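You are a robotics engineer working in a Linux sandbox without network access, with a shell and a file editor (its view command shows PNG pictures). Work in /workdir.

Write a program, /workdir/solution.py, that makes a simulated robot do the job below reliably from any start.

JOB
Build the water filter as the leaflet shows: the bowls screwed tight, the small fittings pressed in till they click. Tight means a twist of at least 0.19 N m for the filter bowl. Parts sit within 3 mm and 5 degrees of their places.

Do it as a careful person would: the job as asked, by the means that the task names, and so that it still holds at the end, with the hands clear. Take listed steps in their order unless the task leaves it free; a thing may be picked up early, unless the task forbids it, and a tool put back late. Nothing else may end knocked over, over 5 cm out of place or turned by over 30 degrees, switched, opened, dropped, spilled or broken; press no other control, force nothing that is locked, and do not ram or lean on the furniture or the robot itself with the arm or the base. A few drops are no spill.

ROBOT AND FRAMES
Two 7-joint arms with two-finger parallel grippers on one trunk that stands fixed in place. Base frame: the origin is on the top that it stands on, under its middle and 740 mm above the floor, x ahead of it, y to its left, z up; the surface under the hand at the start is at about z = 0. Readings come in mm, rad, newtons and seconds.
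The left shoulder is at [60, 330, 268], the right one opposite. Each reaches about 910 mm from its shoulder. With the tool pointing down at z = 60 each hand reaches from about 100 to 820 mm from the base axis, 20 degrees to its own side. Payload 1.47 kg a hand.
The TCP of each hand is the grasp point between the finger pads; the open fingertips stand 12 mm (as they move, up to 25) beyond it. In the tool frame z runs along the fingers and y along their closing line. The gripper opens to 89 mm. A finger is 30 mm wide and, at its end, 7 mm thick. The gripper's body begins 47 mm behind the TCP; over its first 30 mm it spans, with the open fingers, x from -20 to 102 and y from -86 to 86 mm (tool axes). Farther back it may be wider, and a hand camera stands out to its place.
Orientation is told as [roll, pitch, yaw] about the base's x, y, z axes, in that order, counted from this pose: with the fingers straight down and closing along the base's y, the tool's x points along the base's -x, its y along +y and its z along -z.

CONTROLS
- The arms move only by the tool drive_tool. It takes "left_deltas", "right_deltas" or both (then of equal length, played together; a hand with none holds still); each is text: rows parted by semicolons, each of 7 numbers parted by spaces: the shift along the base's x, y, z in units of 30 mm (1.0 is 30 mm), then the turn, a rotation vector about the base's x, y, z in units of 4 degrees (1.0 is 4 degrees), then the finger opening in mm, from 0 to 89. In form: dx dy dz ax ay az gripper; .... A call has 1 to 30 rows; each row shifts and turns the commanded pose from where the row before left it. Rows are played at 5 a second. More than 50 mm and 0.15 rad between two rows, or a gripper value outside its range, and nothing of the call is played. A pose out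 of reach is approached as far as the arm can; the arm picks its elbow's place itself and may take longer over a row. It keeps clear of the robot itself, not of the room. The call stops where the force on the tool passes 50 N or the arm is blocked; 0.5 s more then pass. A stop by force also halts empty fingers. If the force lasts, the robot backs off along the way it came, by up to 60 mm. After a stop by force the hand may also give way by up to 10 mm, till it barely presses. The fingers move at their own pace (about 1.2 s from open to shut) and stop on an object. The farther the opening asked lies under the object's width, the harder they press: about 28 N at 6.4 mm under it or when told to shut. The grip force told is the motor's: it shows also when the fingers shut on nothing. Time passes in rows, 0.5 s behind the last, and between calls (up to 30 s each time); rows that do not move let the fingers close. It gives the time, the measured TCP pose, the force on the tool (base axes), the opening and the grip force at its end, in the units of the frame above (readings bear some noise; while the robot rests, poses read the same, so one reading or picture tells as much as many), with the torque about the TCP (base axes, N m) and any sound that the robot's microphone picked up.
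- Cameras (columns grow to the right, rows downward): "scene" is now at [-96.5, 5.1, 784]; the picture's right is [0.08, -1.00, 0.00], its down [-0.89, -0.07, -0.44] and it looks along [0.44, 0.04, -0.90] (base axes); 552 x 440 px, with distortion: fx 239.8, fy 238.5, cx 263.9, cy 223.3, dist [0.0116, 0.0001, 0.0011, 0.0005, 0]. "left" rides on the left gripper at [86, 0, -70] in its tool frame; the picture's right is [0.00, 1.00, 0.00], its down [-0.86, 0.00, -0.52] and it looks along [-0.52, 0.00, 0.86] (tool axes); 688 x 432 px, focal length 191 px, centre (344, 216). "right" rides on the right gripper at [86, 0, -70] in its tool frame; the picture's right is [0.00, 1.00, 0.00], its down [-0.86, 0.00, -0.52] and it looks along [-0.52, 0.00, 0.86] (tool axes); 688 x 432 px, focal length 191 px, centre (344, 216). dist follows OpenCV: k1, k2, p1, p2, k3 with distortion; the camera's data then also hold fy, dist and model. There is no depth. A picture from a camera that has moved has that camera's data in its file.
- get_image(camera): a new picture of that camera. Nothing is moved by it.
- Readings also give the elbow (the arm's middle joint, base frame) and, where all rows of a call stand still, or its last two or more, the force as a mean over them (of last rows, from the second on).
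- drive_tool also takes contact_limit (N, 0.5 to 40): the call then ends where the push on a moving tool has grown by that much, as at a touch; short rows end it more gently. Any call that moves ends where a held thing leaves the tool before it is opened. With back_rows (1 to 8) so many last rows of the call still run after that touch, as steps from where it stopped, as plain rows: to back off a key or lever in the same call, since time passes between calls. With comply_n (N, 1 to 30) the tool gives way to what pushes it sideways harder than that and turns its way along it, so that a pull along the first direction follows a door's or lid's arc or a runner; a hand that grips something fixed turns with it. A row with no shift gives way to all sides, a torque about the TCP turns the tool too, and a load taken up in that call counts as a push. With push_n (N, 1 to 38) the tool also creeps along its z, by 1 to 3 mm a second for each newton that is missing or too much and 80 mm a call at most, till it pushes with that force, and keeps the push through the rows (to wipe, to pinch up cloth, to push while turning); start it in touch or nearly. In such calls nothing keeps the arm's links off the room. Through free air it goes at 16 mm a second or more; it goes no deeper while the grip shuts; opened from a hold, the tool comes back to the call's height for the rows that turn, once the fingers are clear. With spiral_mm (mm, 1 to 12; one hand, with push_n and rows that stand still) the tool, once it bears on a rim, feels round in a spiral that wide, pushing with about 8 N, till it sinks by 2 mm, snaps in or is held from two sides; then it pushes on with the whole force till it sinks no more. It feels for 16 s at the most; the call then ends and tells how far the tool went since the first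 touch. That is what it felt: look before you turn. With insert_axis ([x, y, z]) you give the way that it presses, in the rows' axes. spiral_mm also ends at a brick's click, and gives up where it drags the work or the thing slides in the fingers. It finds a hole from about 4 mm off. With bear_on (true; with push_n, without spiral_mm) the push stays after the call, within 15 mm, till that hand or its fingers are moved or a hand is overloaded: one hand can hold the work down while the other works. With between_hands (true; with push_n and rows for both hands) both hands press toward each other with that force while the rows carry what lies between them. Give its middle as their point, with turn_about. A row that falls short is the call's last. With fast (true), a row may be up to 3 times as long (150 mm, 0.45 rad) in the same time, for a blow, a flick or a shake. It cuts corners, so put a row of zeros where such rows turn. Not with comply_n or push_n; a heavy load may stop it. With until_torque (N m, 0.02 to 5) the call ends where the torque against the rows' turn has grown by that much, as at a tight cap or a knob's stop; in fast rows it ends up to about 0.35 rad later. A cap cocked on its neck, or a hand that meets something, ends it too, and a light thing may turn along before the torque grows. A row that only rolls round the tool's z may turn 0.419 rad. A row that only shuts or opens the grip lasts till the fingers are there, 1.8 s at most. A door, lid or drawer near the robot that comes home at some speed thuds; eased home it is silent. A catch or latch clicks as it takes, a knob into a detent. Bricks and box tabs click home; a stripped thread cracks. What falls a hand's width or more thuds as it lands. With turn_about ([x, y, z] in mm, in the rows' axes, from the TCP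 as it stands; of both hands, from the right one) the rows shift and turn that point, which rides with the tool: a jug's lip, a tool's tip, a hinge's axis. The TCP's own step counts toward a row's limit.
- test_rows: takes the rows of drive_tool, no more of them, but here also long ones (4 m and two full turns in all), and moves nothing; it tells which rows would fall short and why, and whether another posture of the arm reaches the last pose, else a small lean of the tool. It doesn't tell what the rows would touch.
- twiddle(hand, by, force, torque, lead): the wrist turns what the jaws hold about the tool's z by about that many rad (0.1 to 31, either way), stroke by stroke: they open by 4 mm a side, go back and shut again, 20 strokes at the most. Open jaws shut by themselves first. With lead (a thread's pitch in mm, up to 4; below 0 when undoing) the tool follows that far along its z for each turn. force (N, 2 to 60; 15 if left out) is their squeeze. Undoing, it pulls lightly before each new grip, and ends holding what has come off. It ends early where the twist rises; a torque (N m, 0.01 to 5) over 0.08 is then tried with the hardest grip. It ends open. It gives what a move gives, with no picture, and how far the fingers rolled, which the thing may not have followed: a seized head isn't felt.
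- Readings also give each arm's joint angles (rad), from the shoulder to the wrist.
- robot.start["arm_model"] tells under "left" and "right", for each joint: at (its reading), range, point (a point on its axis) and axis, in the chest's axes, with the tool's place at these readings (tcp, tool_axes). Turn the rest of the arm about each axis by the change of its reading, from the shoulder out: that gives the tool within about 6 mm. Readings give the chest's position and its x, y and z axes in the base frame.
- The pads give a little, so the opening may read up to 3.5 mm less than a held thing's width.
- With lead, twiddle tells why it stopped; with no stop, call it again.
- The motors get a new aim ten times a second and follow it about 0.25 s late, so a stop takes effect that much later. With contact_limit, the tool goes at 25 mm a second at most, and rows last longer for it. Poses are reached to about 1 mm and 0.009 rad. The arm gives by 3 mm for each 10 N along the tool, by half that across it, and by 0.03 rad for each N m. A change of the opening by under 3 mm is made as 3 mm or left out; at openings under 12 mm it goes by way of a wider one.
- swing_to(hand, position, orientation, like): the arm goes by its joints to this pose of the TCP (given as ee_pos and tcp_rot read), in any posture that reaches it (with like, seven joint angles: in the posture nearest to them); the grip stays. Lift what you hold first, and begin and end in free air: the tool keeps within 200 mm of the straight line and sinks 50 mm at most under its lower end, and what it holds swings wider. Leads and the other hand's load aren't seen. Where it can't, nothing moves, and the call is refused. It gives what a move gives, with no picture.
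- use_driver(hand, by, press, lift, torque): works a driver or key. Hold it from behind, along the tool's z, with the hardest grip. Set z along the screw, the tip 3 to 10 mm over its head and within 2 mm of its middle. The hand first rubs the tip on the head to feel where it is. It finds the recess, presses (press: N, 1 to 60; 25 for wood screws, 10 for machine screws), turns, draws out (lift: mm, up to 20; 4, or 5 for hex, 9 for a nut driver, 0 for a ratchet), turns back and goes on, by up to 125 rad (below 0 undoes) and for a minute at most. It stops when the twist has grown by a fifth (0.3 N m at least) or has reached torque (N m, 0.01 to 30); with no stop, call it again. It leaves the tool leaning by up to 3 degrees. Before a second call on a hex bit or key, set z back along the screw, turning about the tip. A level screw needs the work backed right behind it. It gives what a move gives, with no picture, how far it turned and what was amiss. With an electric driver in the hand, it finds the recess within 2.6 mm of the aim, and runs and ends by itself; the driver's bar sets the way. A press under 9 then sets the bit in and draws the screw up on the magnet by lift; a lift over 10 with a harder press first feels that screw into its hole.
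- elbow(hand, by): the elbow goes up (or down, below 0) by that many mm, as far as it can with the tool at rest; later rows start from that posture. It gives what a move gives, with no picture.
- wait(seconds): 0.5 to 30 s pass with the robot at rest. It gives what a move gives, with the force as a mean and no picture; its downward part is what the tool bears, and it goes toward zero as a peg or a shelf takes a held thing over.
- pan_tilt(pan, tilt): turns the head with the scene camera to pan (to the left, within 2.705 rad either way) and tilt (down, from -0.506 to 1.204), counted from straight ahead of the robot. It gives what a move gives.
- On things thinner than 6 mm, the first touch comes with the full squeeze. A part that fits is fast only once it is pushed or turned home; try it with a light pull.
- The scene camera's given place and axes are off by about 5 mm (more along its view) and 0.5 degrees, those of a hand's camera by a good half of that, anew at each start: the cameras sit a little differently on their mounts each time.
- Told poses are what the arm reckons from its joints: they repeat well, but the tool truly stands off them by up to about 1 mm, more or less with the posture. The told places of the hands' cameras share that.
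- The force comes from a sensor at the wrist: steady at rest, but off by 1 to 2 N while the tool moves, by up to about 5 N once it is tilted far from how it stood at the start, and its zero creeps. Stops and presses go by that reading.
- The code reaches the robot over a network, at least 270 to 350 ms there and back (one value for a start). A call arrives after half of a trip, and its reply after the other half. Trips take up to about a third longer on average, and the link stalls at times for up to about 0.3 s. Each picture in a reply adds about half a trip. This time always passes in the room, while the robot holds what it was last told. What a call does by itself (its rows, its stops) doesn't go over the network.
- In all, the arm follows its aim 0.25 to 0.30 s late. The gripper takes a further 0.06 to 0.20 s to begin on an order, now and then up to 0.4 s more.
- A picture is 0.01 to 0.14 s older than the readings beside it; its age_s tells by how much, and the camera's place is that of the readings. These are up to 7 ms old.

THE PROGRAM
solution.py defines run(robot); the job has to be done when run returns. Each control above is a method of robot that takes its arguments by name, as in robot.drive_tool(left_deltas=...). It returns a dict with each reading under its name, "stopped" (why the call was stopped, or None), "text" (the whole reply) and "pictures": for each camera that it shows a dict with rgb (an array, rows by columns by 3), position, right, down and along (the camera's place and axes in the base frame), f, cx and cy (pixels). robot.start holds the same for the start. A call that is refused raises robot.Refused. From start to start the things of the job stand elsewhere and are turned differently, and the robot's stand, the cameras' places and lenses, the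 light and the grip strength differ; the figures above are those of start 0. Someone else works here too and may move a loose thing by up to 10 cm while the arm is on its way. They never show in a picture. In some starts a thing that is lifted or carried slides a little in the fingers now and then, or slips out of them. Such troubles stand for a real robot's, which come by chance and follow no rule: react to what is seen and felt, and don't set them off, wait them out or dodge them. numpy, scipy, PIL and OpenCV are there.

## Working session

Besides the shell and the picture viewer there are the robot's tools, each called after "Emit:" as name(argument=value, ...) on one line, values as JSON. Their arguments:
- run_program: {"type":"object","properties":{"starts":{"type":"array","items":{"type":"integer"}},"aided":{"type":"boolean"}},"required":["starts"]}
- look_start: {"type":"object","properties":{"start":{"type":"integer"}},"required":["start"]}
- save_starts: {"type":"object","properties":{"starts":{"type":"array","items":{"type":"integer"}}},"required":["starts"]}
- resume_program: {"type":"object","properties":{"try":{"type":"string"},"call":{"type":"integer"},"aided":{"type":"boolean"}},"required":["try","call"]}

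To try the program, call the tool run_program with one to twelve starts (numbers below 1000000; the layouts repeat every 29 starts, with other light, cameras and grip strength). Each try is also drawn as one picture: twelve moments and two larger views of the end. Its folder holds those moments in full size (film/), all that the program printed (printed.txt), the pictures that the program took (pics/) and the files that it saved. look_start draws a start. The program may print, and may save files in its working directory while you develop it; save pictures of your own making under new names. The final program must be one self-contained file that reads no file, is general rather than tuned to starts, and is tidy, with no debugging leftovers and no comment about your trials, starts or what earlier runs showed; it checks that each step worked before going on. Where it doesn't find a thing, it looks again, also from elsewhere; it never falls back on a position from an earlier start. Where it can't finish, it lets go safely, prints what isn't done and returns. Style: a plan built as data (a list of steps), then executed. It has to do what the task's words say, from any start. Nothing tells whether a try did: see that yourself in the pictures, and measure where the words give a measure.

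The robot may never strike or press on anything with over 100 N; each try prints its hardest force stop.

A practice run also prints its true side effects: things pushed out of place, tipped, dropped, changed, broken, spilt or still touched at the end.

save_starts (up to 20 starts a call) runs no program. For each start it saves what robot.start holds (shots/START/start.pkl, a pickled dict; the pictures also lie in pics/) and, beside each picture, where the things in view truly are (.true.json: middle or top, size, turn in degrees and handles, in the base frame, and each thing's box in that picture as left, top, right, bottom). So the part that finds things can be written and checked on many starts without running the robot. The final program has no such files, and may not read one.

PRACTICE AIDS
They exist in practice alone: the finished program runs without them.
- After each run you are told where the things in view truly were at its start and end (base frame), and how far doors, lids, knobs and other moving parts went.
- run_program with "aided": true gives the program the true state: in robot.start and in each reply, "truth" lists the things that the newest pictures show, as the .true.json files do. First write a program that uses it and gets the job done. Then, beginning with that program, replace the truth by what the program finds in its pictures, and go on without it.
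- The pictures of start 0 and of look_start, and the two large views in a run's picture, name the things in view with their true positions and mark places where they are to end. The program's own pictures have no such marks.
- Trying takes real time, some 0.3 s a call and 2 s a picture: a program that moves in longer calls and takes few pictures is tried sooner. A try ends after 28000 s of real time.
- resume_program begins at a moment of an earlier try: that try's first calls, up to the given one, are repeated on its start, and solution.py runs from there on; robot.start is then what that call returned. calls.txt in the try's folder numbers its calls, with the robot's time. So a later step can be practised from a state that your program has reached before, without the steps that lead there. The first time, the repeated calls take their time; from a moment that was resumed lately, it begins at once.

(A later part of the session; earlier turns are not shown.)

```bash
cd /workdir; cat -n src/f_bench.py
```

```text
     1	# ---------------------------------------------------------------------------------------------------- what is known
     2	
     3	ON_THE_TABLE = firmness((30, 30, 0.05), (0.0005, 0.0005, 0.2))
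     4	HOLDER_FLOOR, HOLDER_PIVOT = 9.5, 7 * Z
     5	HOLDER_LEANS = np.vstack([np.zeros(3), 7 * DEG * yawed(UPRIGHT, 8) @ X])
     6	
     7	
     8	@dataclass(eq=False)
     9	class Part:
    10	    """A part: its pose if that is known, its pose in the base's frame once it is mounted, and what has been learnt of it."""
    11	    name: str
    12	    kind: Kind
    13	    pose: np.ndarray = None
    14	    seat: np.ndarray = None
    15	    clicked: bool = False
    16	    screwed: float = 0.0
    17	    missed: bool = False
    18	    certain: bool = False
    19	    doubted: list = field(default_factory=list)
    20	    cornered: list = field(default_factory=list)
    21	
    22	    def doubts(self, place):
    23	        """How often the part has turned out not to be in about this pose."""
    24	        return sum(self.kind.apart(place, wrong) < 12 for wrong in self.doubted)
    25	
    26	    def stands_at(self, seat):
    27	        off = (apply(self.pose, [self.kind.middle]) - apply(seat, [self.kind.middle]))[0]
    28	        upright = abs(self.pose[2, 2]) if self.kind.reversible else self.pose[2, 2]
    29	        return np.hypot(*off[:2]) < 4 and -11 < off[2] < 4 and upright > 0.99
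    30	
    31	
    32	class Bench:
    33	    """Where the board, the base, the leaflet and the parts are, as last seen."""
    34	
    35	    def __init__(self, parts):
    36	        self.parts = parts
    37	        self.board = self.base = self.leaflet = None
    38	
    39	    def loose(self):
    40	        return [part for part in self.parts if part.seat is None]
    41	
    42	    def leaning_on(self, part):
    43	        """The round parts that lie askew against this one, and might roll away without it."""
    44	        askew = [other for other in self.loose() if other.pose is not None and other.kind.round and 0.04 < abs(other.pose[2, 2]) < 0.9]
    45	        prop = part.kind.shape.at(part.pose)
    46	        return [other for other in askew if other is not part and prop.distance(apply(other.pose, other.kind.skin)).min() < 4]
    47	
    48	    def put_base(self, base):
    49	        self.base = base
    50	        for part in self.parts:
    51	            if part.seat is not None:
    52	                part.pose = base @ part.seat
    53	
    54	    def solids(self, without=None):
    55	        """All that is known, as it looks, but for the thing at the given pose."""
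    56	        fixed = [(TABLE, np.eye(4)), (BOARD_SHAPE, self.board), (BASE_SHAPE, self.base), (LEAFLET_SHAPE, self.leaflet)]
    57	        things = fixed + [(part.kind.shape, part.pose) for part in self.parts]
    58	        return joined(shape.at(place) for shape, place in things if place is not None and place is not without)
    59	
    60	    def obstacles(self, without=None, margin=1.0, flat=True):
    61	        """All that must not be touched, loose things enlarged by a margin; flat takes in the table and the board."""
    62	        things = [(HOLDER_POSTS.grown(margin), self.board), (WALL, self.board), (BASE_BULK, self.base),
    63	                  (LEAFLET_BULK.grown(1 + 9 * margin), self.leaflet)] + [(TABLE, np.eye(4)), (BOARD_BULK, self.board)] * flat
    64	        things += [(part.kind.shape.grown(margin * (3 if part.seat is None else 1)), part.pose) for part in self.parts if part is not without]
    65	        return joined(shape.at(place) for shape, place in things if place is not None)
    66	
    67	    def floor(self, places):
    68	        """The height of the flat top under places."""
    69	        height = np.zeros(places.shape[:-1])
    70	        for frame, half, top in ((self.board, (130, 330), 8), (self.base, (48, 165), 40)):
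    71	            if frame is not None:
    72	                height[(np.abs((places[..., :2] - frame[:2, 3]) @ frame[:2, :2]) < half).all(-1)] = top
    73	        return height
    74	
    75	    def floors(self, spot=None):
    76	        """The flat tops under the cells of the evidence, and NaN away from the spot or, without one, from the work."""
    77	        cells = np.stack(np.meshgrid(*map(np.arange, Evidence.COUNT[:2]), indexing="ij"), -1)
    78	        places = Evidence.CORNER[:2] + cells * Evidence.CELL[:2]
    79	        if spot is not None:
    80	            near = np.linalg.norm(places - spot[:2], axis=-1) < 90
    81	        else:
    82	            near = self.board is None or (np.abs((places - self.board[:2, 3]) @ self.board[:2, :2]) < (405, 590)).all(-1)
    83	        return np.where(near, self.floor(places), np.nan)
    84	
    85	    def holders(self, kind, leans=(np.zeros(3),)):
    86	        """The poses in which a part of this kind would stand, or lean, in the board's holders."""
    87	        turns, flat = [UPRIGHT] if kind.round else yawed(UPRIGHT, 24), shifted(self.board, -self.board[2, 3] * Z)
    88	        return [flat @ pose((*place, HOLDER_FLOOR), turn) @ turned(np.eye(4), lean, HOLDER_PIVOT)
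    89	                for place, turn, lean in product(kind.holders, turns, leans)]
    90	
    91	    def sockets(self, kind):
    92	        """The poses in which a part of this kind would stand in the base's sockets."""
    93	        places, turns = (RED_SOCKET, BLUE_SOCKET, SPOUT_SOCKET), yawed(UPRIGHT, 1 if kind.round else 24)
    94	        return [self.base @ pose((*place, 35), turn) for place, turn in product(places, turns) if kind.holders]
    95	
    96	    def in_holder(self, frame):
    97	        return frame[2, 2] > 0.95 and HOLDER_POSTS.at(self.board).distance(frame[:3, 3] + HOLDER_PIVOT) < -3
    98	
    99	    def rested(self, kind, frame):
   100	        """The pose near this one in which the part would be at rest, or None where it must lean on something else."""
   101	        if self.in_holder(frame):
   102	            offsets = HOLDER_POSTS.at(self.board).frames[:, :3, 3] - apply(frame, [HOLDER_PIVOT])
   103	            return shifted(frame, (*min(offsets[:, :2], key=np.linalg.norm), HOLDER_FLOOR - frame[2, 3]))
   104	        centre, tilt = apply(frame, [kind.centre])[0], np.zeros(3)
   105	        skin = apply(frame, kind.skin) - centre
   106	        skin = skin[skin[:, 2] < skin[:, 2].min() + 22]
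   107	        for step in np.array([2.7, 0.9, 0.3, 0.1]) * DEG:
   108	            tilts = tilt + step * np.array(list(product(range(-2, 3), range(-2, 3), [0])))
   109	            points = skin @ np.swapaxes(rot(tilts), 1, 2)
   110	            heights = (self.floor(points[..., :2] + centre[:2]) - points[..., 2]).max(1)
   111	            best = (heights + 1.5 * np.linalg.norm(tilts, axis=1)).argmin()
   112	            tilt, drop = tilts[best], centre[2] - heights[best]
   113	        return shifted(turned(frame, tilt, centre), -drop * Z) if abs(drop) < 5 and np.abs(tilt).max() < 7.9 * DEG else None
   114	
   115	    def find_fixtures(self, evidence):
   116	        """Finds the base, the board and the leaflet; those that are not seen stay as they were known."""
   117	        views, mounted = evidence.views, joined(part.kind.shape.at(part.seat) for part in self.parts if part.seat is not None)
   118	        marks = BASE_MARKS[mounted.distance(BASE_MARKS.frames[:, :3, 3]) > 5] + mounted[mounted.colours < CHROME]
   119	        guesses = evidence.guesses(pattern_of(marks), yawed(UPRIGHT, 144), np.full(144, 8), 0 * self.floors(), count=2)
   120	        self.put_base(self._best(BASE_SHAPE, self.base, guesses, views, 0.5))
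   121	        if self.base is None:
   122	            return
   123	        beige = cv2.morphologyEx((evidence.grid(BEIGE, [2])[..., 2] > 110).astype(np.uint8), cv2.MORPH_OPEN, np.ones((5, 5)))
   124	        patches = [Evidence.CORNER[:2] + line[:, 0, ::-1] * Evidence.CELL[:2] for line in cv2.findContours(beige, cv2.RETR_EXTERNAL, 2)[0]]
   125	        patches = [patch for patch in patches if np.linalg.norm(patch - self.base[:2, 3], axis=1).min() < 180]
   126	        if patches:
   127	            middle, _, angle = cv2.minAreaRect(np.concatenate(patches).astype(np.float32))
   128	            turn = min(yawed(rot(angle * DEG * Z), 4), key=lambda turn: angle_between(turn[:, 0], self.base[:3, 0]))
   129	            self.board = self._best(BOARD_SHAPE, self.board, [pose((*middle, 0), turn)], views, 0.4)
   130	        evidence.explain(BASE_FEATURES.at(self.base) + mounted[mounted.colours != GLASS].at(self.base))
   131	        guesses = evidence.guesses(LEAFLET_PATTERN, yawed(UPRIGHT, 61, 1.2), np.zeros(61), self.floors(), count=3)
   132	        self.leaflet = self._best(LEAFLET_SHAPE, self.leaflet, guesses, views, 0.3)
   133	        if self.leaflet is not None:
   134	            evidence.explain(LEAFLET_SHAPE.at(self.leaflet))
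   135	
   136	    def _best(self, shape, known, guesses, views, needed):
   137	        fits = [fit(shape, guess, views, self.solids(known), ON_THE_TABLE, (10, 5, 3, 2), np.zeros(3))
   138	                for guess in [known] * (known is not None) + guesses]
   139	        best = max(fits, key=lambda one: one.match, default=None)
   140	        return best.pose if best and best.match > needed else known
   141	
   142	    def find_parts(self, evidence):
   143	        """Finds the loose parts: first those that are still where they were, then the others, then any that has come off."""
   144	        for part in self.loose():
   145	            if part.pose is not None:
   146	                self._accept(part, self.refit(part, part.pose, evidence.views), evidence, part.kind.sure - 0.1)
   147	        for part in self.loose():
   148	            if part.pose is None:
   149	                self._accept(part, self._search(part, evidence), evidence, 0.3)
   150	        covered = [tuple(part.seat[:2, 3]) for part in self.parts if part.kind is BOWL and part.seat is not None]
   151	        for part in self.parts:
   152	            if part.seat is not None and tuple(part.seat[:2, 3]) not in covered and self.refit(part, part.pose, evidence.views).match < 0.3:
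   153	                if (found := self._search(part, evidence)) and found.match > part.kind.sure:
   154	                    part.seat, part.clicked = None, False
   155	                    self._accept(part, found, evidence, 0.0)
   156	
   157	    def find_closely(self, part, evidence):
   158	        """Finds a part anew in views from near by, also where it leans on something; if it is not there, it is lost."""
   159	        others = joined(other.kind.shape.at(other.pose) for other in self.parts if other is not part and other.pose is not None)
   160	        evidence.explain(BASE_FEATURES.at(self.base) + others[others.colours != GLASS])
   161	        believed = part.pose
   162	        self._accept(part, self._search(part, evidence, believed), evidence, 0.6 * part.kind.sure + 0.05)
   163	        part.certain = True
   164	        part.doubted += [believed] * (part.pose is None)
   165	
   166	    def _search(self, part, evidence, near=None):
   167	        """The most likely fit of a part, anywhere or near a pose; poses that have been doubted count for less."""
   168	        kind, views = part.kind, evidence.views
   169	        floors = self.floors(None if near is None else apply(near, [kind.middle])[0])
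   170	        fits = [] if near is None else [self.refit(part, near, views)]
   171	        upright = self.holders(kind, HOLDER_LEANS) + self.sockets(kind)
   172	        for turns in (kind.rests,) if near is None else (kind.rests, kind.leans):
   173	            guesses = evidence.guesses(kind.pattern, turns, [-kind.lowest(turn) for turn in turns], floors, upright, 14)
   174	            for number, guess in enumerate(guesses):
   175	                if number < 7 or all(one.match < kind.sure for one in fits):
   176	                    found = self.refit(part, guess, views)
   177	                    fits += [found] * self._in_view(part, found.pose, views)
   178	            if any(one.match > kind.sure for one in fits):
   179	                break
   180	        if fits and kind.two_ended:
   181	            fits.append(self.refit(part, kind.end_for_end(max(fits, key=lambda one: one.match).pose), views))
   182	        return max(fits, key=lambda one: one.match - 0.12 * part.doubts(one.pose), default=None)
   183	
   184	    def _in_view(self, part, place, views):
   185	        """Whether a part in this pose would be at least half open to one of the cameras."""
   186	        points, scene = apply(place, part.kind.marks), self.solids(part.pose)
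   187	        return any((scene.cast(view.eye, points - view.eye)[0] > 0.98).mean() > 0.5 for view in best_views(views, points.mean(0)))
   188	
   189	    def _accept(self, part, found, evidence, needed):
   190	        shape = part.kind.shape
   191	        part.pose = self.settle(part, found, evidence.views) if found and found.match > needed else None
   192	        if part.pose is not None:
   193	            if part.kind is KNOB:
   194	                self._tell_ends_apart(part, evidence.views)
   195	            part.certain = found.match > part.kind.sure - 0.05 and not part.doubts(part.pose)
   196	            evidence.explain(shape[shape.colours != GLASS].at(part.pose))
   197	
   198	    def _tell_ends_apart(self, knob, views):
   199	        """Turns the knob's pose end for end where the views show the dark bore in its top, or none in its foot."""
   200	        other_way, scene, ring = KNOB.end_for_end(knob.pose), self.solids(knob.pose), yawed(UPRIGHT, 8) @ X
   201	        against = 2 * (knob.doubts(knob.pose) - knob.doubts(other_way))
   202	        for view, outward in product(views, (-1, 1)):
   203	            face = apply(knob.pose, np.vstack([2.5 * ring, 8 * ring]) + (1 + outward) * KNOB.middle)
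   204	            facing = outward * knob.pose[:3, 2] @ unit(view.eye - face.mean(0))
   205	            if facing > 0.4 and view.shows(face).all() and (scene + view.robot).cast(view.eye, face - view.eye)[0].min() > 1:
   206	                inner, outer = view.sample(view.project(face)[0].reshape(2, -1, 2)).sum(2) + 0.1
   207	                against += outward * facing * (np.log(np.median(outer) / inner.min()) - 0.2)
   208	        if against > 0.12:
   209	            knob.pose = other_way
   210	
   211	    def refit(self, part, guess, views, firm=firmness((15, 15, 5), (0.15, 0.15, 0.4)), reaches=(6, 4, 2), pivot=None):
   212	        """Fits a part near the guess."""
   213	        if len(views) > 1:
   214	            views = best_views(views, apply(guess, [part.kind.middle])[0])
   215	        return fit(part.kind.shape, guess, views, self.solids(part.pose), firm, reaches, part.kind.middle if pivot is None else pivot)
   216	
   217	    def settle(self, part, found, views):
   218	        """The pose of a fit, put at rest where the views agree with that."""
   219	        rest = self.rested(part.kind, found.pose)
   220	        if rest is None:
   221	            return found.pose
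   222	        if self.in_holder(rest):
   223	            again = self.refit(part, rest, views, firmness((1, 1, 0.05), (0.1, 0.1, 0.2)), (6, 4, 2), HOLDER_PIVOT)
   224	        else:
   225	            again = self.refit(part, rest, views, firmness((5, 5, 0.05), (0.002, 0.002, 0.2)), (4, 2))
   226	        return again.pose if again.match > found.match - 0.25 else found.pose
```

```bash
cd /workdir; cat -n src/g_plan.py
```

```text
     1	# ---------------------------------------------------------------------------------------------------- planning a move
     2	
     3	MOST_LEAN, DROOP = 66 * DEG, 15.0
     4	# Lines in the tool frame along which the hand's camera sees well past the fingers.
     5	SIGHT_LINES = unit(np.array([(-0.4, 0, 1), (-0.2, 1, 1), (-0.2, -1, 1)]))
     6	Grasps = namedtuple("Grasps", "frames widths costs groups")
     7	# A place where a part can rest: its like poses there, what each (hand, grasp, pose) costs, and what going there costs.
     8	Station = namedtuple("Station", "poses costs toll grasps")
     9	Move = namedtuple("Move", "hand start goal grasp width posture hover lift across")
    10	
    11	
    12	@cache
    13	def grasps_of(kind):
    14	    """Tool poses in the part's frame that hold it; those of one group differ only by a shift."""
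    15	    found = []
    16	    leans = np.array([0, 15, 30, 38, 45, 52, 60, 75, 90, 105, 120, 135, 150, 165]) * DEG
    17	    leans = np.r_[leans, np.pi] if kind.round else np.r_[leans, np.pi, -leans[1:]]
    18	    for group, (hold, lean, flip) in enumerate(product(kind.holds, leans, (1, -1))):
    19	        line, tip = np.linspace(hold.start, hold.end, 24), fingertip(hold.width)
    20	        length, axis = np.linalg.norm(line[-1] - line[0]), unit(line[-1] - line[0])
    21	        beside = cross(hold.closing, axis)
    22	        way = np.sin(lean) * beside - np.cos(lean) * axis
    23	        turn = np.column_stack([cross(flip * hold.closing, way), flip * hold.closing, way])
    24	        # A grasp is placed by how far the pads' foremost corners reach across the line and along it.
    25	        ahead, onward = beside * np.sign(np.sin(lean) + 1e-6), axis * np.sign(way @ axis - 1e-6)
    26	        corners = np.array([(-15, 0, tip), (15, 0, tip)]) @ turn.T
    27	        acrosses = np.r_[hold.depth - 1.6, hold.depth - 4, 15] if abs(np.sin(lean)) < 0.1 else hold.depth - np.array([1.6, 3.2, 5, 7, 9.3, 12, -3, -7])
    28	        alongs = np.arange(-length / 2, length / 2 + 22, max(2.5, length / 10))
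    29	        reaches = np.array(list(product(acrosses, alongs))) - ((corners @ ahead).max(), (corners @ onward).max())
    30	        frames = pose(line.mean(0) + reaches @ (ahead, onward), turn)
    31	        x, _, z = np.moveaxis(apply(inverse(frames), line), 2, 0)
    32	        inset = np.minimum(np.minimum(15 - np.abs(x), tip - z), z - tip + 31)
    33	        deepest = inset.max(1)
    34	        covered = (inset > np.minimum(deepest - 1, 0.5)[:, None]).mean(1) * length
    35	        lever = np.linalg.norm(frames[:, :3, 3] + (tip - 14) * way - kind.middle, axis=1)
    36	        costs = 0.9 * (1 - np.minimum(covered / min(length, 28), 1)) + 0.03 * (15 - deepest) + 3 * np.exp(-deepest / 2.5) + lever / 150
    37	        good = np.flatnonzero((covered >= hold.needed) & (deepest > -2))
    38	        hand = (PALM + finger_links(hold.width)).grown(3) + pads(hold.width + 3)
    39	        good, kept = good[hand.clearance(inverse(frames[good]), kind.body, 1.0) > 0], []
    40	        for k in good[np.argsort(costs[good])]:
    41	            if not (reaches[kept] < reaches[k] + 0.1).all(1).any():
    42	                kept.append(k)
    43	        found += [(frames[k], hold.width, costs[k] + hold.toll + 2 * (turn[:, 0] @ hold.blind > 0), group) for k in kept]
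    44	    return Grasps(*map(np.array, zip(*found)))
    45	
    46	
    47	def pushes_of(kind, place, way, height):
    48	    """Tool poses in the part's frame from which the shut fingertips, at that height, can push it along a level way."""
    49	    centre, side, tips, found = apply(place, [kind.centre])[0], cross(Z, way), pads(0).skin(10.0), []
    50	    leans = [np.zeros(3)] + [lean * axis for lean in (20 * DEG, 40 * DEG, 60 * DEG) for axis in yawed(UPRIGHT, 8) @ way]
    51	    for lean, heading, aside in product(leans, yawed(UPRIGHT, 4) @ way, (0, -9, 9)):
    52	        turn, behind = rot(lean) @ axes_along(-Z, heading), centre + aside * side - np.arange(10, 90, 2.5)[:, None] * way
    53	        tools = inverse(place) @ pose((behind - fingertip(0) * turn[:, 2]) * (1, 1, 0) + (height - (tips @ turn[2]).min()) * Z, turn)
    54	        found += [(tool, 0.0, abs(aside) / 3) for tool in tools[kind.shape.clearance(tools, hand_body(0, 0), 4.0) > 3.5][:1]]
    55	    return Grasps(*map(np.array, zip(*found)), np.arange(len(found)))
    56	
    57	
    58	def sweep(start, end, centre, spin, behind):
    59	    """Tool poses from start to end at the start's height, while lean and heading change evenly; spin adds full turns.
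    60	
    61	    The point that far behind the TCP goes on an arc round the centre.
    62	    """
    63	    leans = [least_turn(-Z, frame[:3, 2]) for frame in (start, end)]
    64	    first, last = (rot(-lean) @ frame[:3, :3] for lean, frame in zip(leans, (start, end)))
    65	    heading, share = rotvec(last @ first.T)[2] + 2 * np.pi * spin, np.linspace(0, 1, 241)[:, None]
    66	    turns = rot(leans[0] + share * (leans[1] - leans[0])) @ rot(share * heading * Z) @ first
    67	    near, far = (np.log(complex(*(frame[:2, 3] - behind * frame[:2, 2] - centre[:2]))) for frame in (start, end))
    68	    arc = np.exp(near + share * (far - near))
    69	    places = np.hstack([centre[:2] + np.hstack([arc.real, arc.imag]) + behind * turns[:, :2, 2], start[2, 3] + 0 * share])
    70	    pace = np.maximum(np.linalg.norm(np.diff(places, axis=0), axis=1) / 25, (abs(heading) + np.linalg.norm(leans[1] - leans[0])) / 240 / 0.115)
    71	    marks = np.linspace(0, pace.sum(), int(pace.sum()) + 2)[1:]
    72	    return pose(places, turns)[np.minimum(np.searchsorted(np.cumsum(pace), marks) + 1, 240)]
    73	
    74	
    75	def at_height(frame, height):
    76	    return shifted(frame, (height - frame[2, 3]) * Z)
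    77	
    78	
    79	def clear_above(tool, obstacles, robot):
    80	    """Two poses that lead from the tool's to where the open hand can swing: straight up, and then ahead of the robot."""
    81	    shifts = np.array(sorted(product(range(0, 120, 20), [0], range(60, 270, 15)), key=lambda shift: 2 * shift[0] + shift[2]))
    82	    above, ahead = (shifted(np.tile(tool, (len(shifts), 1, 1)), shifts * axes) for axes in (Z, X + Z))
    83	    best = np.minimum(hand_clearance(above, obstacles), hand_clearance(ahead, obstacles + robot)).clip(max=26).argmax()
    84	    return above[best], ahead[best]
    85	
    86	
    87	def stand_off(tool, shape, width, guards):
    88	    """The hand round a part, drawn back along its fingers as far as it must be to go straight up past that part."""
    89	    for back in (0, 15, 25, 35, 45, 60, 80):
    90	        place = shifted(tool, -back * tool[:3, 2])
    91	        if (shape + guards.grown(1)).clearance(line_of_poses(place, shifted(place, 100 * Z), 5), hand_body(width + 10, width + 10), 1.0).min() > 0:
    92	            break
    93	    return place
    94	
    95	
    96	def viewpoints(points, scene, eyes):
    97	    """Tool poses from which the camera sees much of the points, and from other sides than the eyes do; the best first."""
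    98	    middle, rated = points.mean(0), []
    99	    for heading, dip, distance in product(yawed(UPRIGHT, 12), (25 * DEG, 50 * DEG), (190, 280)):
   100	        way = heading @ (np.cos(dip), 0, -np.sin(dip))
   101	        eye = middle - distance * way
   102	        seen = cross(points - middle, way) * (scene.cast(eye, points - eye)[0] > 0.98)[:, None]
   103	        novelty = min((np.linalg.norm(cross(way, unit(middle - other))) for other in eyes), default=1.0)
   104	        worth = np.linalg.svd(seen, compute_uv=False)[:2].prod() * (0.1 + novelty) / np.sqrt(distance)
   105	        for line in SIGHT_LINES:
   106	            level = heading @ rot(-np.arctan2(line[1], -line[0]) * Z) @ TOOL_DOWN
   107	            turn = rot(least_turn(level @ line, way)) @ level
   108	            rated.append((worth, pose(eye - turn @ CAMERA_MOUNT[:3, 3], turn)))
   109	    return np.array([tool for _, tool in sorted(rated, key=lambda entry: -entry[0])])
   110	
   111	
   112	class Planner:
   113	    """Finds the grasps, postures and ways by which the hands can take one part elsewhere."""
   114	
   115	    def __init__(self, body, bench, part, margin=1.0):
   116	        self.body, self.bench, self.part, self.play = body, bench, part, 4 + 3 * margin
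   117	        self.things, self.guards = bench.obstacles(part, margin), body.guards.grown(4 * margin - 4)
   118	        self.parked = [other.arm.solids(PARKED) for other in body.hands[::-1]]
   119	        self.obstacles = [self.things + body.frame + parked.grown(5) for parked in self.parked]
   120	        self.start = self.station(part.kind.alike(part.pose), 0.0)
   121	
   122	    def station(self, poses, toll, grasps=None):
   123	        """Rates the grasps at like poses by their lean, their nearness to other things, the arm's reach and past trouble."""
   124	        grasps = grasps or grasps_of(self.part.kind)
   125	        tools = poses[None] @ grasps.frames[:, None]
   126	        leans, wrists = np.arccos(np.clip(-tools[..., 2, 2], -1, 1)), tools[..., :3, 3] - 270 * tools[..., :3, 2]
   127	        costs = np.array([hand.arm.awkwardness(wrists) for hand in self.body.hands])
   128	        gaps, wanted = np.zeros(leans.shape), (leans < MOST_LEAN) & np.isfinite(costs).any(0)
   129	        for width in np.unique(grasps.widths):
   130	            some = wanted & (grasps.widths == width)[:, None]
   131	            gaps[some] = (self.things + self.guards).clearance(tools[some], hand_body(width, width + self.play), 8.0)
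   132	        free = gaps > 0.9
   133	        costs[:, ~free] = np.inf
   134	        tools, wrists = tools[free], wrists[free]
   135	        for own, hand, obstacles, parked in zip(costs, self.body.hands, self.obstacles, self.parked):
   136	            room = obstacles.distance(wrists + 30 * tools[:, :3, 2], 130.0) - 50
   137	            own[free] += np.where((room > 8) & (hand_clearance(tools, parked) > 13), np.exp(-np.maximum(room, 0) / 25), np.inf)
   138	            for failed in hand.failures:
   139	                own[free] += 0.8 * np.exp(-(((tools - failed)[:, :3, 2:] / (0.4, 70)) ** 2).sum((1, 2)))
   140	        costs += 0.3 * leans + 0.2 * leans ** 2 + 1.2 * np.exp(-np.maximum(gaps, 0) / 2.5) + grasps.costs[:, None] / 2
   141	        return Station(poses, costs, toll, grasps)
   142	
   143	    def spots(self):
   144	        """Places on a flat top with room round them, the best first."""
   145	        kind, across = self.part.kind, self.bench.board[1, 3] + np.arange(-495, 496, 15.0)
   146	        places = np.array(list(product(np.arange(140, 470, 15.0), across)))
   147	        radius = np.linalg.norm(kind.skin - kind.middle, axis=1).max() + 12
   148	        floors = self.bench.floor(places[:, None] + radius * yawed(UPRIGHT, 12)[:, :2, 0])
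   149	        spots = np.column_stack([places, floors[:, 0]])[(np.ptp(floors, axis=1) == 0) & (floors[:, 0] < 20)]
   150	        gaps = (self.bench.obstacles(self.part, flat=False) + self.body.frame).distance(spots + 20 * Z, radius + 65)
   151	        worth = gaps - 0.05 * np.linalg.norm(spots - self.part.pose[:3, 3], axis=1) - 0.2 * np.abs(spots[:, 0] - 340) - 0.05 * np.abs(spots[:, 1])
   152	        worth[gaps < radius + 8] = -np.inf
   153	        while np.isfinite(worth).any():
   154	            best = spots[worth.argmax()]
   155	            yield best
   156	            worth[np.linalg.norm(spots - best, axis=1) < 130] = -np.inf
   157	
   158	    def stands(self):
   159	        """Stations in which the part stands upright, on a flat top or in a free holder."""
   160	        kind = self.part.kind
   161	        if not kind.holders:
   162	            return [self.station(kind.alike(kind.resting(UPRIGHT, spot))[:24], 1.0) for spot in islice(self.spots(), 4)]
   163	        others = joined(part.kind.shape.at(part.pose) for part in self.bench.parts if part is not self.part and part.pose is not None)
   164	        return [self.station(kind.alike(one), 1.4) for one in self.bench.holders(kind) if others.distance(one[:3, 3] + 20 * Z) > 25]
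   165	
   166	    def beds(self, slant=0.0):
   167	        """Stations in which the part lies on a flat top, or is let fall flat from a slant."""
   168	        kind = self.part.kind
   169	        turns = (ROLLED if kind.round else FLAT)[::2] @ rot(slant * X)
   170	        return [self.station(kind.resting(turn, spot)[None], 1.4 + 2 * slant) for spot in islice(self.spots(), 3) for turn in turns]
   171	
   172	    def towards(self, seat):
   173	        """The first move on the best way to the seat, or None; further stations are tried while the way is poor."""
   174	        stations = [self.start, self.station(self.part.kind.alike(seat)[:24], 1.0)]
   175	        for more, most in ((list, 3.3), (self.stands, 6.0), (self.beds, np.inf)):
   176	            stations += more()
   177	            if move := self._first_move(stations, [1], most):
   178	                return move
   179	        return None
   180	
   181	    def aside(self):
   182	        """A move that sets the part down at least a hand's width away, or None."""
   183	        far = [one for one in self.stands() + self.beds() + self.beds(30 * DEG) if np.linalg.norm((one.poses[0] - self.part.pose)[:3, 3]) > 110]
   184	        return self._first_move([self.start] + far, range(1, len(far) + 1), np.inf) if far else None
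   185	
   186	    def nudge(self):
   187	        """A move in which the shut fingers push the part to where it is easier to grip or has more room, or None."""
   188	        kind, place, bench = self.part.kind, self.part.pose, self.bench
   189	        walls, centre = bench.obstacles(self.part, 0.0, flat=False) + self.body.frame.grown(-4), apply(place, [kind.centre])[0]
   190	        steps, rated = np.linspace(0, 90, 7)[:, None], []
   191	        for way in yawed(rot(np.arctan2(place[1, 2], place[0, 2]) * Z), 16) @ X:
   192	            places, pushes = shifted(np.tile(place, (len(steps), 1, 1)), steps * way), None
   193	            gaps = walls.clearance(shifted(places, 3 * Z), kind.body, 1.0)
   194	            climbs = bench.floor(centre + 1.4 * steps * way) > max(bench.floor(centre), apply(place, kind.skin)[:, 2].min() + 2)
   195	            for k in range(np.argmax(np.r_[climbs | (gaps < min(gaps[0], 1.0) - 0.5), True])):
   196	                pushes = pushes or pushes_of(kind, place, way, bench.floor(centre - 0.7 * steps * way).max() + 3.5)
   197	                end = self.station(places[k:k + 1], 1.0, pushes)
   198	                costs = np.maximum(costs, end.costs) if k else end.costs
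   199	                if not np.isfinite(costs).any():
   200	                    break
   201	                if k in (2, 4, 6):
   202	                    effort = min(self.station(kind.alike(places[k]), 0.0).costs.min(), 5) + costs.min() / 4 + k / 20
   203	                    effort += 2 * sum(kind.apart(places[k], before) < 25 for before in self.part.cornered)
   204	                    rated.append((effort - walls.distance(centre + steps[k] * way, 100.0) / 50, Station(place[None], costs, 0.0, pushes), end))
   205	        for _, *stations in sorted(rated, key=lambda entry: entry[0]):
   206	            if move := self._first_move(stations, [1], np.inf):
   207	                return move
   208	        return None
   209	
   210	    def _first_move(self, stations, ends, most):
   211	        """Works out the cheapest chain of moves from the first station to one of the ends, learning from those that fail."""
   212	        moves = {}
   213	        for _ in range(60):
   214	            least = np.array([station.costs.min(2).ravel() for station in stations], np.float32)
   215	            steps = np.array([(row + least).min(1) for row in least]) + [station.toll for station in stations]
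   216	            totals, before = dijkstra(steps, indices=0, return_predecessors=True)
   217	            end = min(ends, key=totals.__getitem__)
   218	            if totals[end] >= most:
   219	                return None
   220	            while (leg := (before[end], end)) in moves and leg[0]:
   221	                end = leg[0]
   222	            if leg in moves:
   223	                self.total = totals[ends[0]]
   224	                return moves[leg]
   225	            if move := self._try(stations[leg[0]], stations[leg[1]]):
   226	                moves[leg] = move
   227	        return None
   228	
   229	    def _try(self, source, target):
   230	        """Works out the cheapest move between two stations; where that fails, it is made dearer."""
   231	        totals = source.costs.min(2) + target.costs.min(2) + 0.2 * np.array([[hand is not self.body.active] for hand in self.body.hands])
   232	        side, number = np.unravel_index(totals.argmin(), totals.shape)
   233	        hand, grasps = self.body.hands[side], source.grasps
   234	        grasp, group = grasps.frames[number], grasps.groups == grasps.groups[number]
   235	        alike = np.einsum("aij,bij->ab", source.poses[:, :3, :3], target.poses[:, :3, :3])
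   236	        totals = source.costs[side, number, :, None] + target.costs[side, number] - 0.05 * alike
   237	        ends = list(zip((source, target), np.unravel_index(totals.argmin(), totals.shape)))
   238	        for station, k in ends:
   239	            joints = hand.arm.postures([station.poses[k] @ grasp])[0]
   240	            if not len(joints) or hand.arm.clearance(joints, self.obstacles[side]).max() < 8:
   241	                station.costs[side, group, k] = np.inf
   242	                return None
   243	        move = self._worked_out(side, *(station.poses[k] for station, k in ends), grasp, grasps.widths[number])
   244	        for station, k in ends * (move is None):
   245	            station.costs[side, group, k] += 0.3 if grasps.widths[number] else np.inf
   246	        return move
   247	
   248	    def _worked_out(self, side, start, goal, grasp, width):
   249	        """The move with its heights and the arm's first posture, or None where there is no free way."""
   250	        hand, obstacles, kind = self.body.hands[side], self.obstacles[side], self.part.kind
   251	        arm, pick, place = hand.arm, start @ grasp, goal @ grasp
   252	        before, after = (stand_off(at @ grasp, kind.shape.at(at), width, self.body.guards) for at in (start, goal))
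   253	        (above, hover), leave = (clear_above(tool, self.things + kind.shape.at(at), self.body.frame + self.parked[side])
   254	                                 for tool, at in ((before, start), (after, goal)))
   255	        legs = np.concatenate([through([hover, above, before, pick], step=12), through([place, after, *leave], step=12)])
   256	        if (self.things + self.guards).clearance(legs, hand_body(width, width + self.play), 1.0).min() < 0.8:
   257	            self.why = "vertical"
   258	            return None
   259	        starts = arm.postures([hover])[0]
   260	        self.why = "carry"
   261	        for lift, across in self._carries(side, pick, place, grasp, width) if width else [(np.zeros(3), np.array([pick, place]))]:
   262	            path = through([hover, above, before, pick, shifted(pick, lift), *across, place, after, *leave], step=30, turn_step=0.14)
   263	            self.why = "limits"
   264	            if hand_clearance(path, self.parked[side]).min() < 13:
   265	                continue
   266	            passed, fine = arm.follow(starts, path)
   267	            self.why = "follow"
   268	            if fine.any():
   269	                passed = passed[fine]
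   270	                self.why = "armgap"
   271	                gaps = arm.clearance(passed.reshape(-1, 7), obstacles).reshape(len(passed), -1).min(1)
   272	                effort = arm.strain(passed).max(1) + 2 * np.exp(-gaps / 15) + 0.03 * np.abs(starts[fine] - hand.joints).sum(1)
   273	                best = np.where(gaps > 8, effort, np.inf).argmin()
   274	                if gaps[best] > 8:
   275	                    self.why = "ok"
   276	                    return Move(hand, start, goal, grasp, width, starts[fine][best], hover, lift, across)
   277	        return None
   278	
   279	    def _lift(self, pick, grasp, width):
   280	        """The first shift of the gripped part: straight up or, beside something tall, back along the fingers; or None."""
   281	        start, body, tall = pick @ inverse(grasp), self.part.kind.body, self.body.frame + WALL.at(self.bench.board)
   282	        if self.bench.in_holder(start):
   283	            return 16 * start[:3, 2]
   284	        for lift in (16 * Z, *(-back * pick[:3, 2] for back in (35, 55, 80))):
   285	            away, up = through([pick, shifted(pick, lift)], step=8), through([shifted(pick, lift), shifted(pick, lift + 90 * Z)], step=15)
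   286	            if (tall.clearance(up @ inverse(grasp), body, 17.0).min() > 16
   287	                    and self.guards.clearance(np.concatenate([away, up]), hand_body(width, width), 1.0).min() > 0
   288	                    and (not lift[:2].any() or self.things.clearance(away[1:] @ inverse(grasp), body, 1.0).min() > 0)):
   289	                return lift
   290	        return None
   291	
   292	    def _carries(self, side, pick, place, grasp, width):
   293	        """Free ways for the gripped part: its first shift, and the level poses from there to above the place."""
   294	        if (lift := self._lift(pick, grasp, width)) is None:
   295	            return
   296	        out, obstacles, foot, shut = shifted(pick, lift), self.obstacles[side], self.body.hands[side].arm.foot, hand_body(width, width)
   297	        heading = rotvec(sweep(out, place, foot, 0, 0)[0, :3, :3] @ pick[:3, :3].T)[2]
   298	        for spin, behind in product((0, -np.sign(heading)), (0, 270)):
   299	            level = np.concatenate([[out], sweep(out, place, foot, spin, behind)])
   300	            for height in max(place[2, 3] + 15, pick[2, 3], out[2, 3] - 30) + np.arange(30, 200, 15):
   301	                across = shifted(level, (height - out[2, 3]) * Z)
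   302	                if (obstacles.clearance(across @ inverse(grasp), self.part.kind.body, 17.0).min() > 16
   303	                        and obstacles.clearance(across, shut, 11.0).min() > 10 and self.guards.clearance(across, shut, 1.0).min() > 0):
   304	                    yield lift, shifted(across, DROOP * Z)
   305	                    break
```

```bash
cd /workdir; cat -n src/h_work.py | head -230
```

```text
     1	
     2	
     3	# ---------------------------------------------------------------------------------------------------- the work
     4	
     5	# Hand positions (x, y to the hand's own side, heading in degrees) for each round of looking over the table.
     6	VIEWPOINTS = (((250, 390, -90), (235, 130, 0), (345, 130, 180), (345, 380, 180)),
     7	              ((330, 470, -45), (340, 250, 60), (260, 20, -90), (400, 200, -120)),
     8	              ((200, 560, -90), (420, 480, 90), (330, 60, 90), (240, 200, 180)))
     9	UNSEEN = block((-300, 900), (-900, 900), (-50, 180)) + block((520, 900), (-900, 900), (0, 290)) + block((650, 900), (-900, 900), (0, 900))
    10	THREAD_LEAD, THREAD_LENGTH, FEWEST_TURNS = 2.8, 8.0, 4 * np.pi
    11	SOCKET_PLAY = 1.8 * DEG
    12	
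    13	# How a part goes home: how far above its place it must come in, how far above it the rim is, and whether it clicks.
    14	Fitting = namedtuple("Fitting", "entry rim clicks")
    15	ON_A_TOP, IN_A_HOLE = Fitting(0, 0, False), Fitting(14.5, 14.5, False)
    16	ON_A_PEG, ON_A_THREAD = Fitting(16, 16, False), Fitting(78, 4, False)
    17	IN_A_SOCKET, ON_A_SHAFT = Fitting(14.4, 14.4, True), Fitting(12, 12, True)
    18	
    19	# How a held part may have swung or slid down between the pads, how loosely that guess holds, and the fit's reaches.
    20	Slip = namedtuple("Slip", "swing slide slack reaches")
    21	NO_SLIP = Slip(0, 0, 1, (6, 3, 2))
    22	SLIPS = ([Slip(swing * DEG, 0, 4, (14, 7, 3, 2)) for swing in range(-45, 46, 15)]
    23	         + [Slip(0, slide, 1.5, (7, 4, 2)) for slide in (5, 10, 15, 20)])
    24	
    25	
    26	class Fitter:
    27	    """Looks, picks parts up and mounts them."""
    28	
    29	    def __init__(self, robot, parts):
    30	        self.body, self.bench = Body(robot), Bench(parts)
    31	        self.in_doubt = True
    32	
    33	    def take_turn(self, hand, obstacles):
    34	        """Gets the other arm out of this hand's way."""
    35	        self.body.other(hand).park(obstacles)
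    36	        self.body.active = hand
    37	        if hand.opening < OPEN:
    38	            hand.grip(OPEN)
    39	
    40	    def survey(self):
    41	        """Looks over the table, from further places too, till everything is found."""
    42	        bench, views = self.bench, []
    43	        for viewpoints in VIEWPOINTS:
    44	            for hand in sorted(self.body.hands, key=lambda hand: hand is not self.body.active):
    45	                views = views[-11:] + self._tour(hand, viewpoints)
    46	            evidence = Evidence(views)
    47	            bench.find_fixtures(evidence)
    48	            if bench.board is not None:
    49	                bench.find_parts(evidence)
    50	            note("survey", views=views)
    51	            del evidence
    52	            for part in bench.loose():
    53	                if part.pose is not None and not part.certain:
    54	                    self.inspect(part)
    55	            if bench.leaflet is not None and all(part.pose is not None for part in bench.parts):
    56	                break
    57	        if bench.board is None:
    58	            raise Impasse("the base and its board were not found")
    59	        self.in_doubt = False
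    60	
    61	    def _tour(self, hand, viewpoints):
    62	        known, views = UNSEEN if self.bench.board is None else self.bench.obstacles(), []
    63	        self.take_turn(hand, known)
    64	        if hand.arm.clearance(hand.joints[None], UNSEEN, True) < 10:
    65	            hand.park(known)
    66	        for x, y, heading in viewpoints:
    67	            with suppress(Trouble):
    68	                hand.go_to([pose((x, hand.side * y, 250), tool_turn(yaw=hand.side * heading * DEG))], UNSEEN + known + hand.surroundings())
    69	                views.append(hand.look())
    70	        if views and hand.mount is None:
    71	            hand.calibrate(views)
    72	        return views
    73	
    74	    def handier(self, point):
    75	        """The hand that is better placed to work over a point, with the other arm out of its way."""
    76	        hand = min(self.body.hands, key=lambda hand: hand.arm.awkwardness(point + 360 * Z) + 0.15 * (hand is not self.body.active))
    77	        self.take_turn(hand, self.bench.obstacles())
    78	        return hand
    79	
    80	    def look_at(self, hand, part, views):
    81	        """The views and, if the hand can get there, one more that shows a part from near by and from another side."""
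    82	        other, points = self.body.other(hand), apply(part.pose, part.kind.marks)
    83	        obstacles = self.bench.obstacles() + hand.surroundings() + other.arm.solids(other.joints).grown(15)
    84	        tools = viewpoints(points, self.bench.solids(part.pose) + hand.in_sight(), [view.eye for view in views])
    85	        tools = tools[(hand_clearance(tools, obstacles) > 25) & np.isfinite(hand.arm.awkwardness(tools[:, :3, 3] - 270 * tools[:, :3, 2]))]
    86	        for first in range(0, min(len(tools), 42), 6):
    87	            with suppress(Trouble):
    88	                hand.go_to(tools[first:first + 6], obstacles)
    89	                return views + [hand.look()]
    90	        return views
    91	
    92	    def inspect(self, part):
    93	        """Finds a part's pose anew from three sides near by."""
    94	        hand, views = self.handier(part.pose[:3, 3]), []
    95	        for _ in range(3):
    96	            views = self.look_at(hand, part, views)
    97	        before = part.pose  # DEV
    98	        if len(views) > 1:
    99	            self.bench.find_closely(part, Evidence(views))
   100	        note("inspect", part=part, views=views, before=before)
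   101	
   102	    def recheck(self, part, view):
   103	        """Corrects a part's pose by a view from near by, and gives the change."""
   104	        bench, before, firm = self.bench, part.pose, firmness((8, 8, 0.7), (0.04, 0.04, 0.2))
   105	        for reaches in ((4, 2), (12, 6, 3, 2)):
   106	            found = bench.refit(part, before, [view], firm, reaches)
   107	            if found.match > part.kind.sure + 0.05:
   108	                break
   109	        note("recheck", part=part, found=found, before=before, view=view)
   110	        if part.kind.two_ended and found.match < part.kind.sure:
   111	            other_way = bench.refit(part, part.kind.end_for_end(before), [view], firm)
   112	            if other_way.seen > 40 and other_way.match > max(found.match + 0.15, part.kind.sure):
   113	                part.pose = other_way.pose
   114	                raise Trouble(f"the {part.name} is the other way round")
   115	        if found.seen >= 15:
   116	            part.pose = bench.settle(part, found, [view])
   117	            if found.match < 0.6 * part.kind.sure or part.kind.apart(part.pose, before) > 14:
   118	                part.pose = None
   119	                raise Trouble(f"the {part.name} is not where it was")
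   120	        return part.pose @ inverse(before)
   121	
   122	    def check_round(self, part, view):
   123	        """Makes sure that the loose parts near this one have not been moved."""
   124	        for other in self.bench.loose():
   125	            if other is not part and other.pose is not None and not other.missed and np.linalg.norm((other.pose - part.pose)[:3, 3]) < 220:
   126	                found = self.bench.refit(other, other.pose, [view], firmness((3, 3, 1), (0.03, 0.03, 0.05)), (5, 2))
   127	                note("round", part=other, found=found, before=other.pose)
   128	                if found.seen > 40 and found.match < 0.4 * other.kind.sure:
   129	                    other.missed = True
   130	                    raise Trouble(f"the {other.name} is not where it was")
   131	
   132	    def roomiest(self, part, place, tool, width):
   133	        """The widest opening with which the hand can come to the tool's pose at a part in that place, or None."""
   134	        before = stand_off(tool, part.kind.shape.at(place), width, self.body.guards)
   135	        poses = through([shifted(before, 30 * Z), before, tool], step=10)
   136	        for play, needed in ((16, 3.0), (12, 2.0), (9, 0.8), (7, 0.0), (4, -0.5)):
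   137	            aside, below = (self.bench.obstacles(part, 0.0, flat).clearance(poses, hand_body(width, width + play), 4.0).min() for flat in (False, True))
   138	            if aside > needed and below > -1.5 and self.body.guards.clearance(poses, hand_body(width, width + play), 4.0).min() > 2 * needed - 5:
   139	                return min(width + play, OPEN)
   140	        return None
   141	
   142	    def reach_for(self, part, move):
   143	        """Sets the open fingers round the part, looking twice on the way; gives the part's pose as the move means it."""
   144	        hand, bench, kind = move.hand, self.bench, part.kind
   145	        self.take_turn(hand, bench.obstacles())
   146	        hand.swing(move.posture, bench.obstacles() + hand.surroundings())
   147	        view = hand.look()
   148	        start = self.recheck(part, view) @ move.start
   149	        self.check_round(part, view)
   150	        if (opening := self.roomiest(part, start, start @ move.grasp, move.width)) is None:
   151	            raise Trouble(f"no room for the fingers at the {part.name}")
   152	        hand.grip(opening if move.width else 0)
   153	        before = stand_off(start @ move.grasp, kind.shape.at(start), move.width, self.body.guards)
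   154	        rise = min(max(apply(start, kind.skin)[:, 2].max() - before[2, 3] + 35, 30), (move.hover - before)[2, 3])
   155	        hand.travel(at_height(before, move.hover[2, 3]), shifted(before, rise * Z), step=12)
   156	        change = self.recheck(part, hand.look())
   157	        start, before = change @ start, change @ before
   158	        hand.travel(shifted(before, rise * Z))
   159	        if hand.creep(before, start @ move.grasp, limit=5.0, step=3.5):
   160	            if np.linalg.norm((hand.tool - start @ move.grasp)[:3, 3]) > 3.5:
   161	                raise Trouble(f"the fingers met something on their way to the {part.name}")
   162	            hand.travel(shifted(hand.tool, 1.5 * Z))
   163	        return start
   164	
   165	    def pick_up(self, part, move, start):
   166	        """Grips the part and draws it a little way up; gives its pose in the tool frame."""
   167	        hand, meant = move.hand, inverse(move.grasp)
   168	        held = shifted(meant, (inverse(hand.tool) @ start - meant)[:3, 3] * (1, 0, 1))
   169	        hand.grip(0)
   170	        note("grip", part=part, hand=hand, move=move, pick=start @ move.grasp)
   171	        if not hand.loaded or abs(hand.gap - move.width) > 4.5:
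   172	            raise Trouble(f"the {part.name} is not well in the fingers")
   173	        if hand.creep(shifted(hand.tool, move.lift), limit=12.0, step=4.0):
   174	            raise Trouble(f"the {part.name} does not come up")
   175	        return held
   176	
   177	    def in_hand(self, hand, part, held, views, slips=()):
   178	        """Fits a held part near its believed pose in the tool frame, and as if it had slipped between the pads.
   179	
   180	        Things of the part's own colour count as larger than they are, so that their outline is not taken for the part's.
   181	        """
   182	        tool, kind, rated = hand.tool, part.kind, []
   183	        part.pose, grip, closing = tool @ held, apply(tool, [(0, 0, fingertip(hand.gap) - 10)])[0], tool[:3, 1]
   184	        scene = self.bench.solids(part.pose)
   185	        alike = scene[np.isin(scene.colours, kind.shape.colours)].grown(2.5)
   186	        by_colour = kind.shape + kind.details.painted(CHROME), scene + alike, 0.0
   187	        by_edges = kind.shape.painted(CHROME) + kind.details.painted(BLACK), scene + alike[alike.colours != GLASS].painted(CHROME), 0.08
   188	        for slip, (shape, things, toll) in product([NO_SLIP, *slips], (by_colour, by_edges)):
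   189	            firm = firmness((2.5 * slip.slack, 0.7, 1.2 * slip.slack), (0.004, 0.03 * slip.slack, 0.004), tool[:3, :3])
   190	            guess = shifted(turned(part.pose, slip.swing * closing, grip), slip.slide * cross(closing, cross(closing, Z)))
   191	            found = fit(shape, guess, views, things, firm, slip.reaches, apply(inverse(guess), [grip])[0])
   192	            moved, swung = min(kind.apart(found.pose, part.pose), 15), min(angle_between(found.pose[:3, 2], part.pose[:3, 2]), 0.33)
   193	            rated.append((found.match - toll - 0.01 * slip.slack - 0.003 * moved - 0.3 * swung, found))
   194	        best = max(rated, key=lambda entry: entry[0])[1]
   195	        note("in_hand", part=part, fits=[rated[0][1], best], held=held, tool=tool, view=views[-1], views=views)
   196	        return best
   197	
   198	    def sight(self, goal, view):
   199	        """The goal as the view shows it, by the features of the base or the board round it."""
   200	        bench = self.bench
   201	        shape, known = (BOARD_SHAPE, bench.board) if bench.in_holder(goal) else (BASE_SHAPE, bench.base)
   202	        found = fit(shape, known, [view], bench.solids(known), firmness((3, 3, 0.7), (0.002, 0.002, 0.01)), (12, 6, 3, 2),
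   203	                    (inverse(known) @ goal)[:3, 3])
   204	        note("sight", found=found, known=known, goal=goal, view=view, shape=shape)
   205	        if found.match < 0.3 and found.seen > 60:
   206	            raise Trouble("the base or the board is not where it was")
   207	        return found.pose @ inverse(known) @ goal
   208	
   209	    def line_up(self, part, move, held, entry, wary):
   210	        """Brings the held part over its goal by sight; gives the tool's pose with the part home, and the part's in it.
   211	
   212	        Where the part may have moved in the fingers, the other hand looks at it too.
   213	        """
   214	        hand, kind, place, helped = move.hand, part.kind, None, False
   215	        for _ in range(7):
   216	            view = hand.look()
   217	            found = self.in_hand(hand, part, held, [view])
   218	            plain = found.match > kind.sure - 0.03 and kind.apart(found.pose, part.pose) < 4.5
   219	            if wary or not (plain or helped):
   220	                hand.travel(at_height(hand.tool, move.across[-1, 2, 3]))
   221	                view, helper = hand.look(), self.body.other(hand)
   222	                part.pose = hand.tool @ held
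   223	                found = self.in_hand(hand, part, held, self.look_at(helper, part, [view]), SLIPS)
   224	                helper.park(self.bench.obstacles())
   225	                if found.match < 0.55 * kind.sure:
   226	                    raise Trouble(f"the {part.name} cannot be made out in the fingers")
   227	                plain, helped, place, held = True, True, None, inverse(hand.tool) @ found.pose
   228	            seen = inverse(hand.tool) @ found.pose if plain else held
   229	            part.pose = hand.tool @ seen
   230	            goal = self.sight(move.goal, view) if entry else move.goal
```

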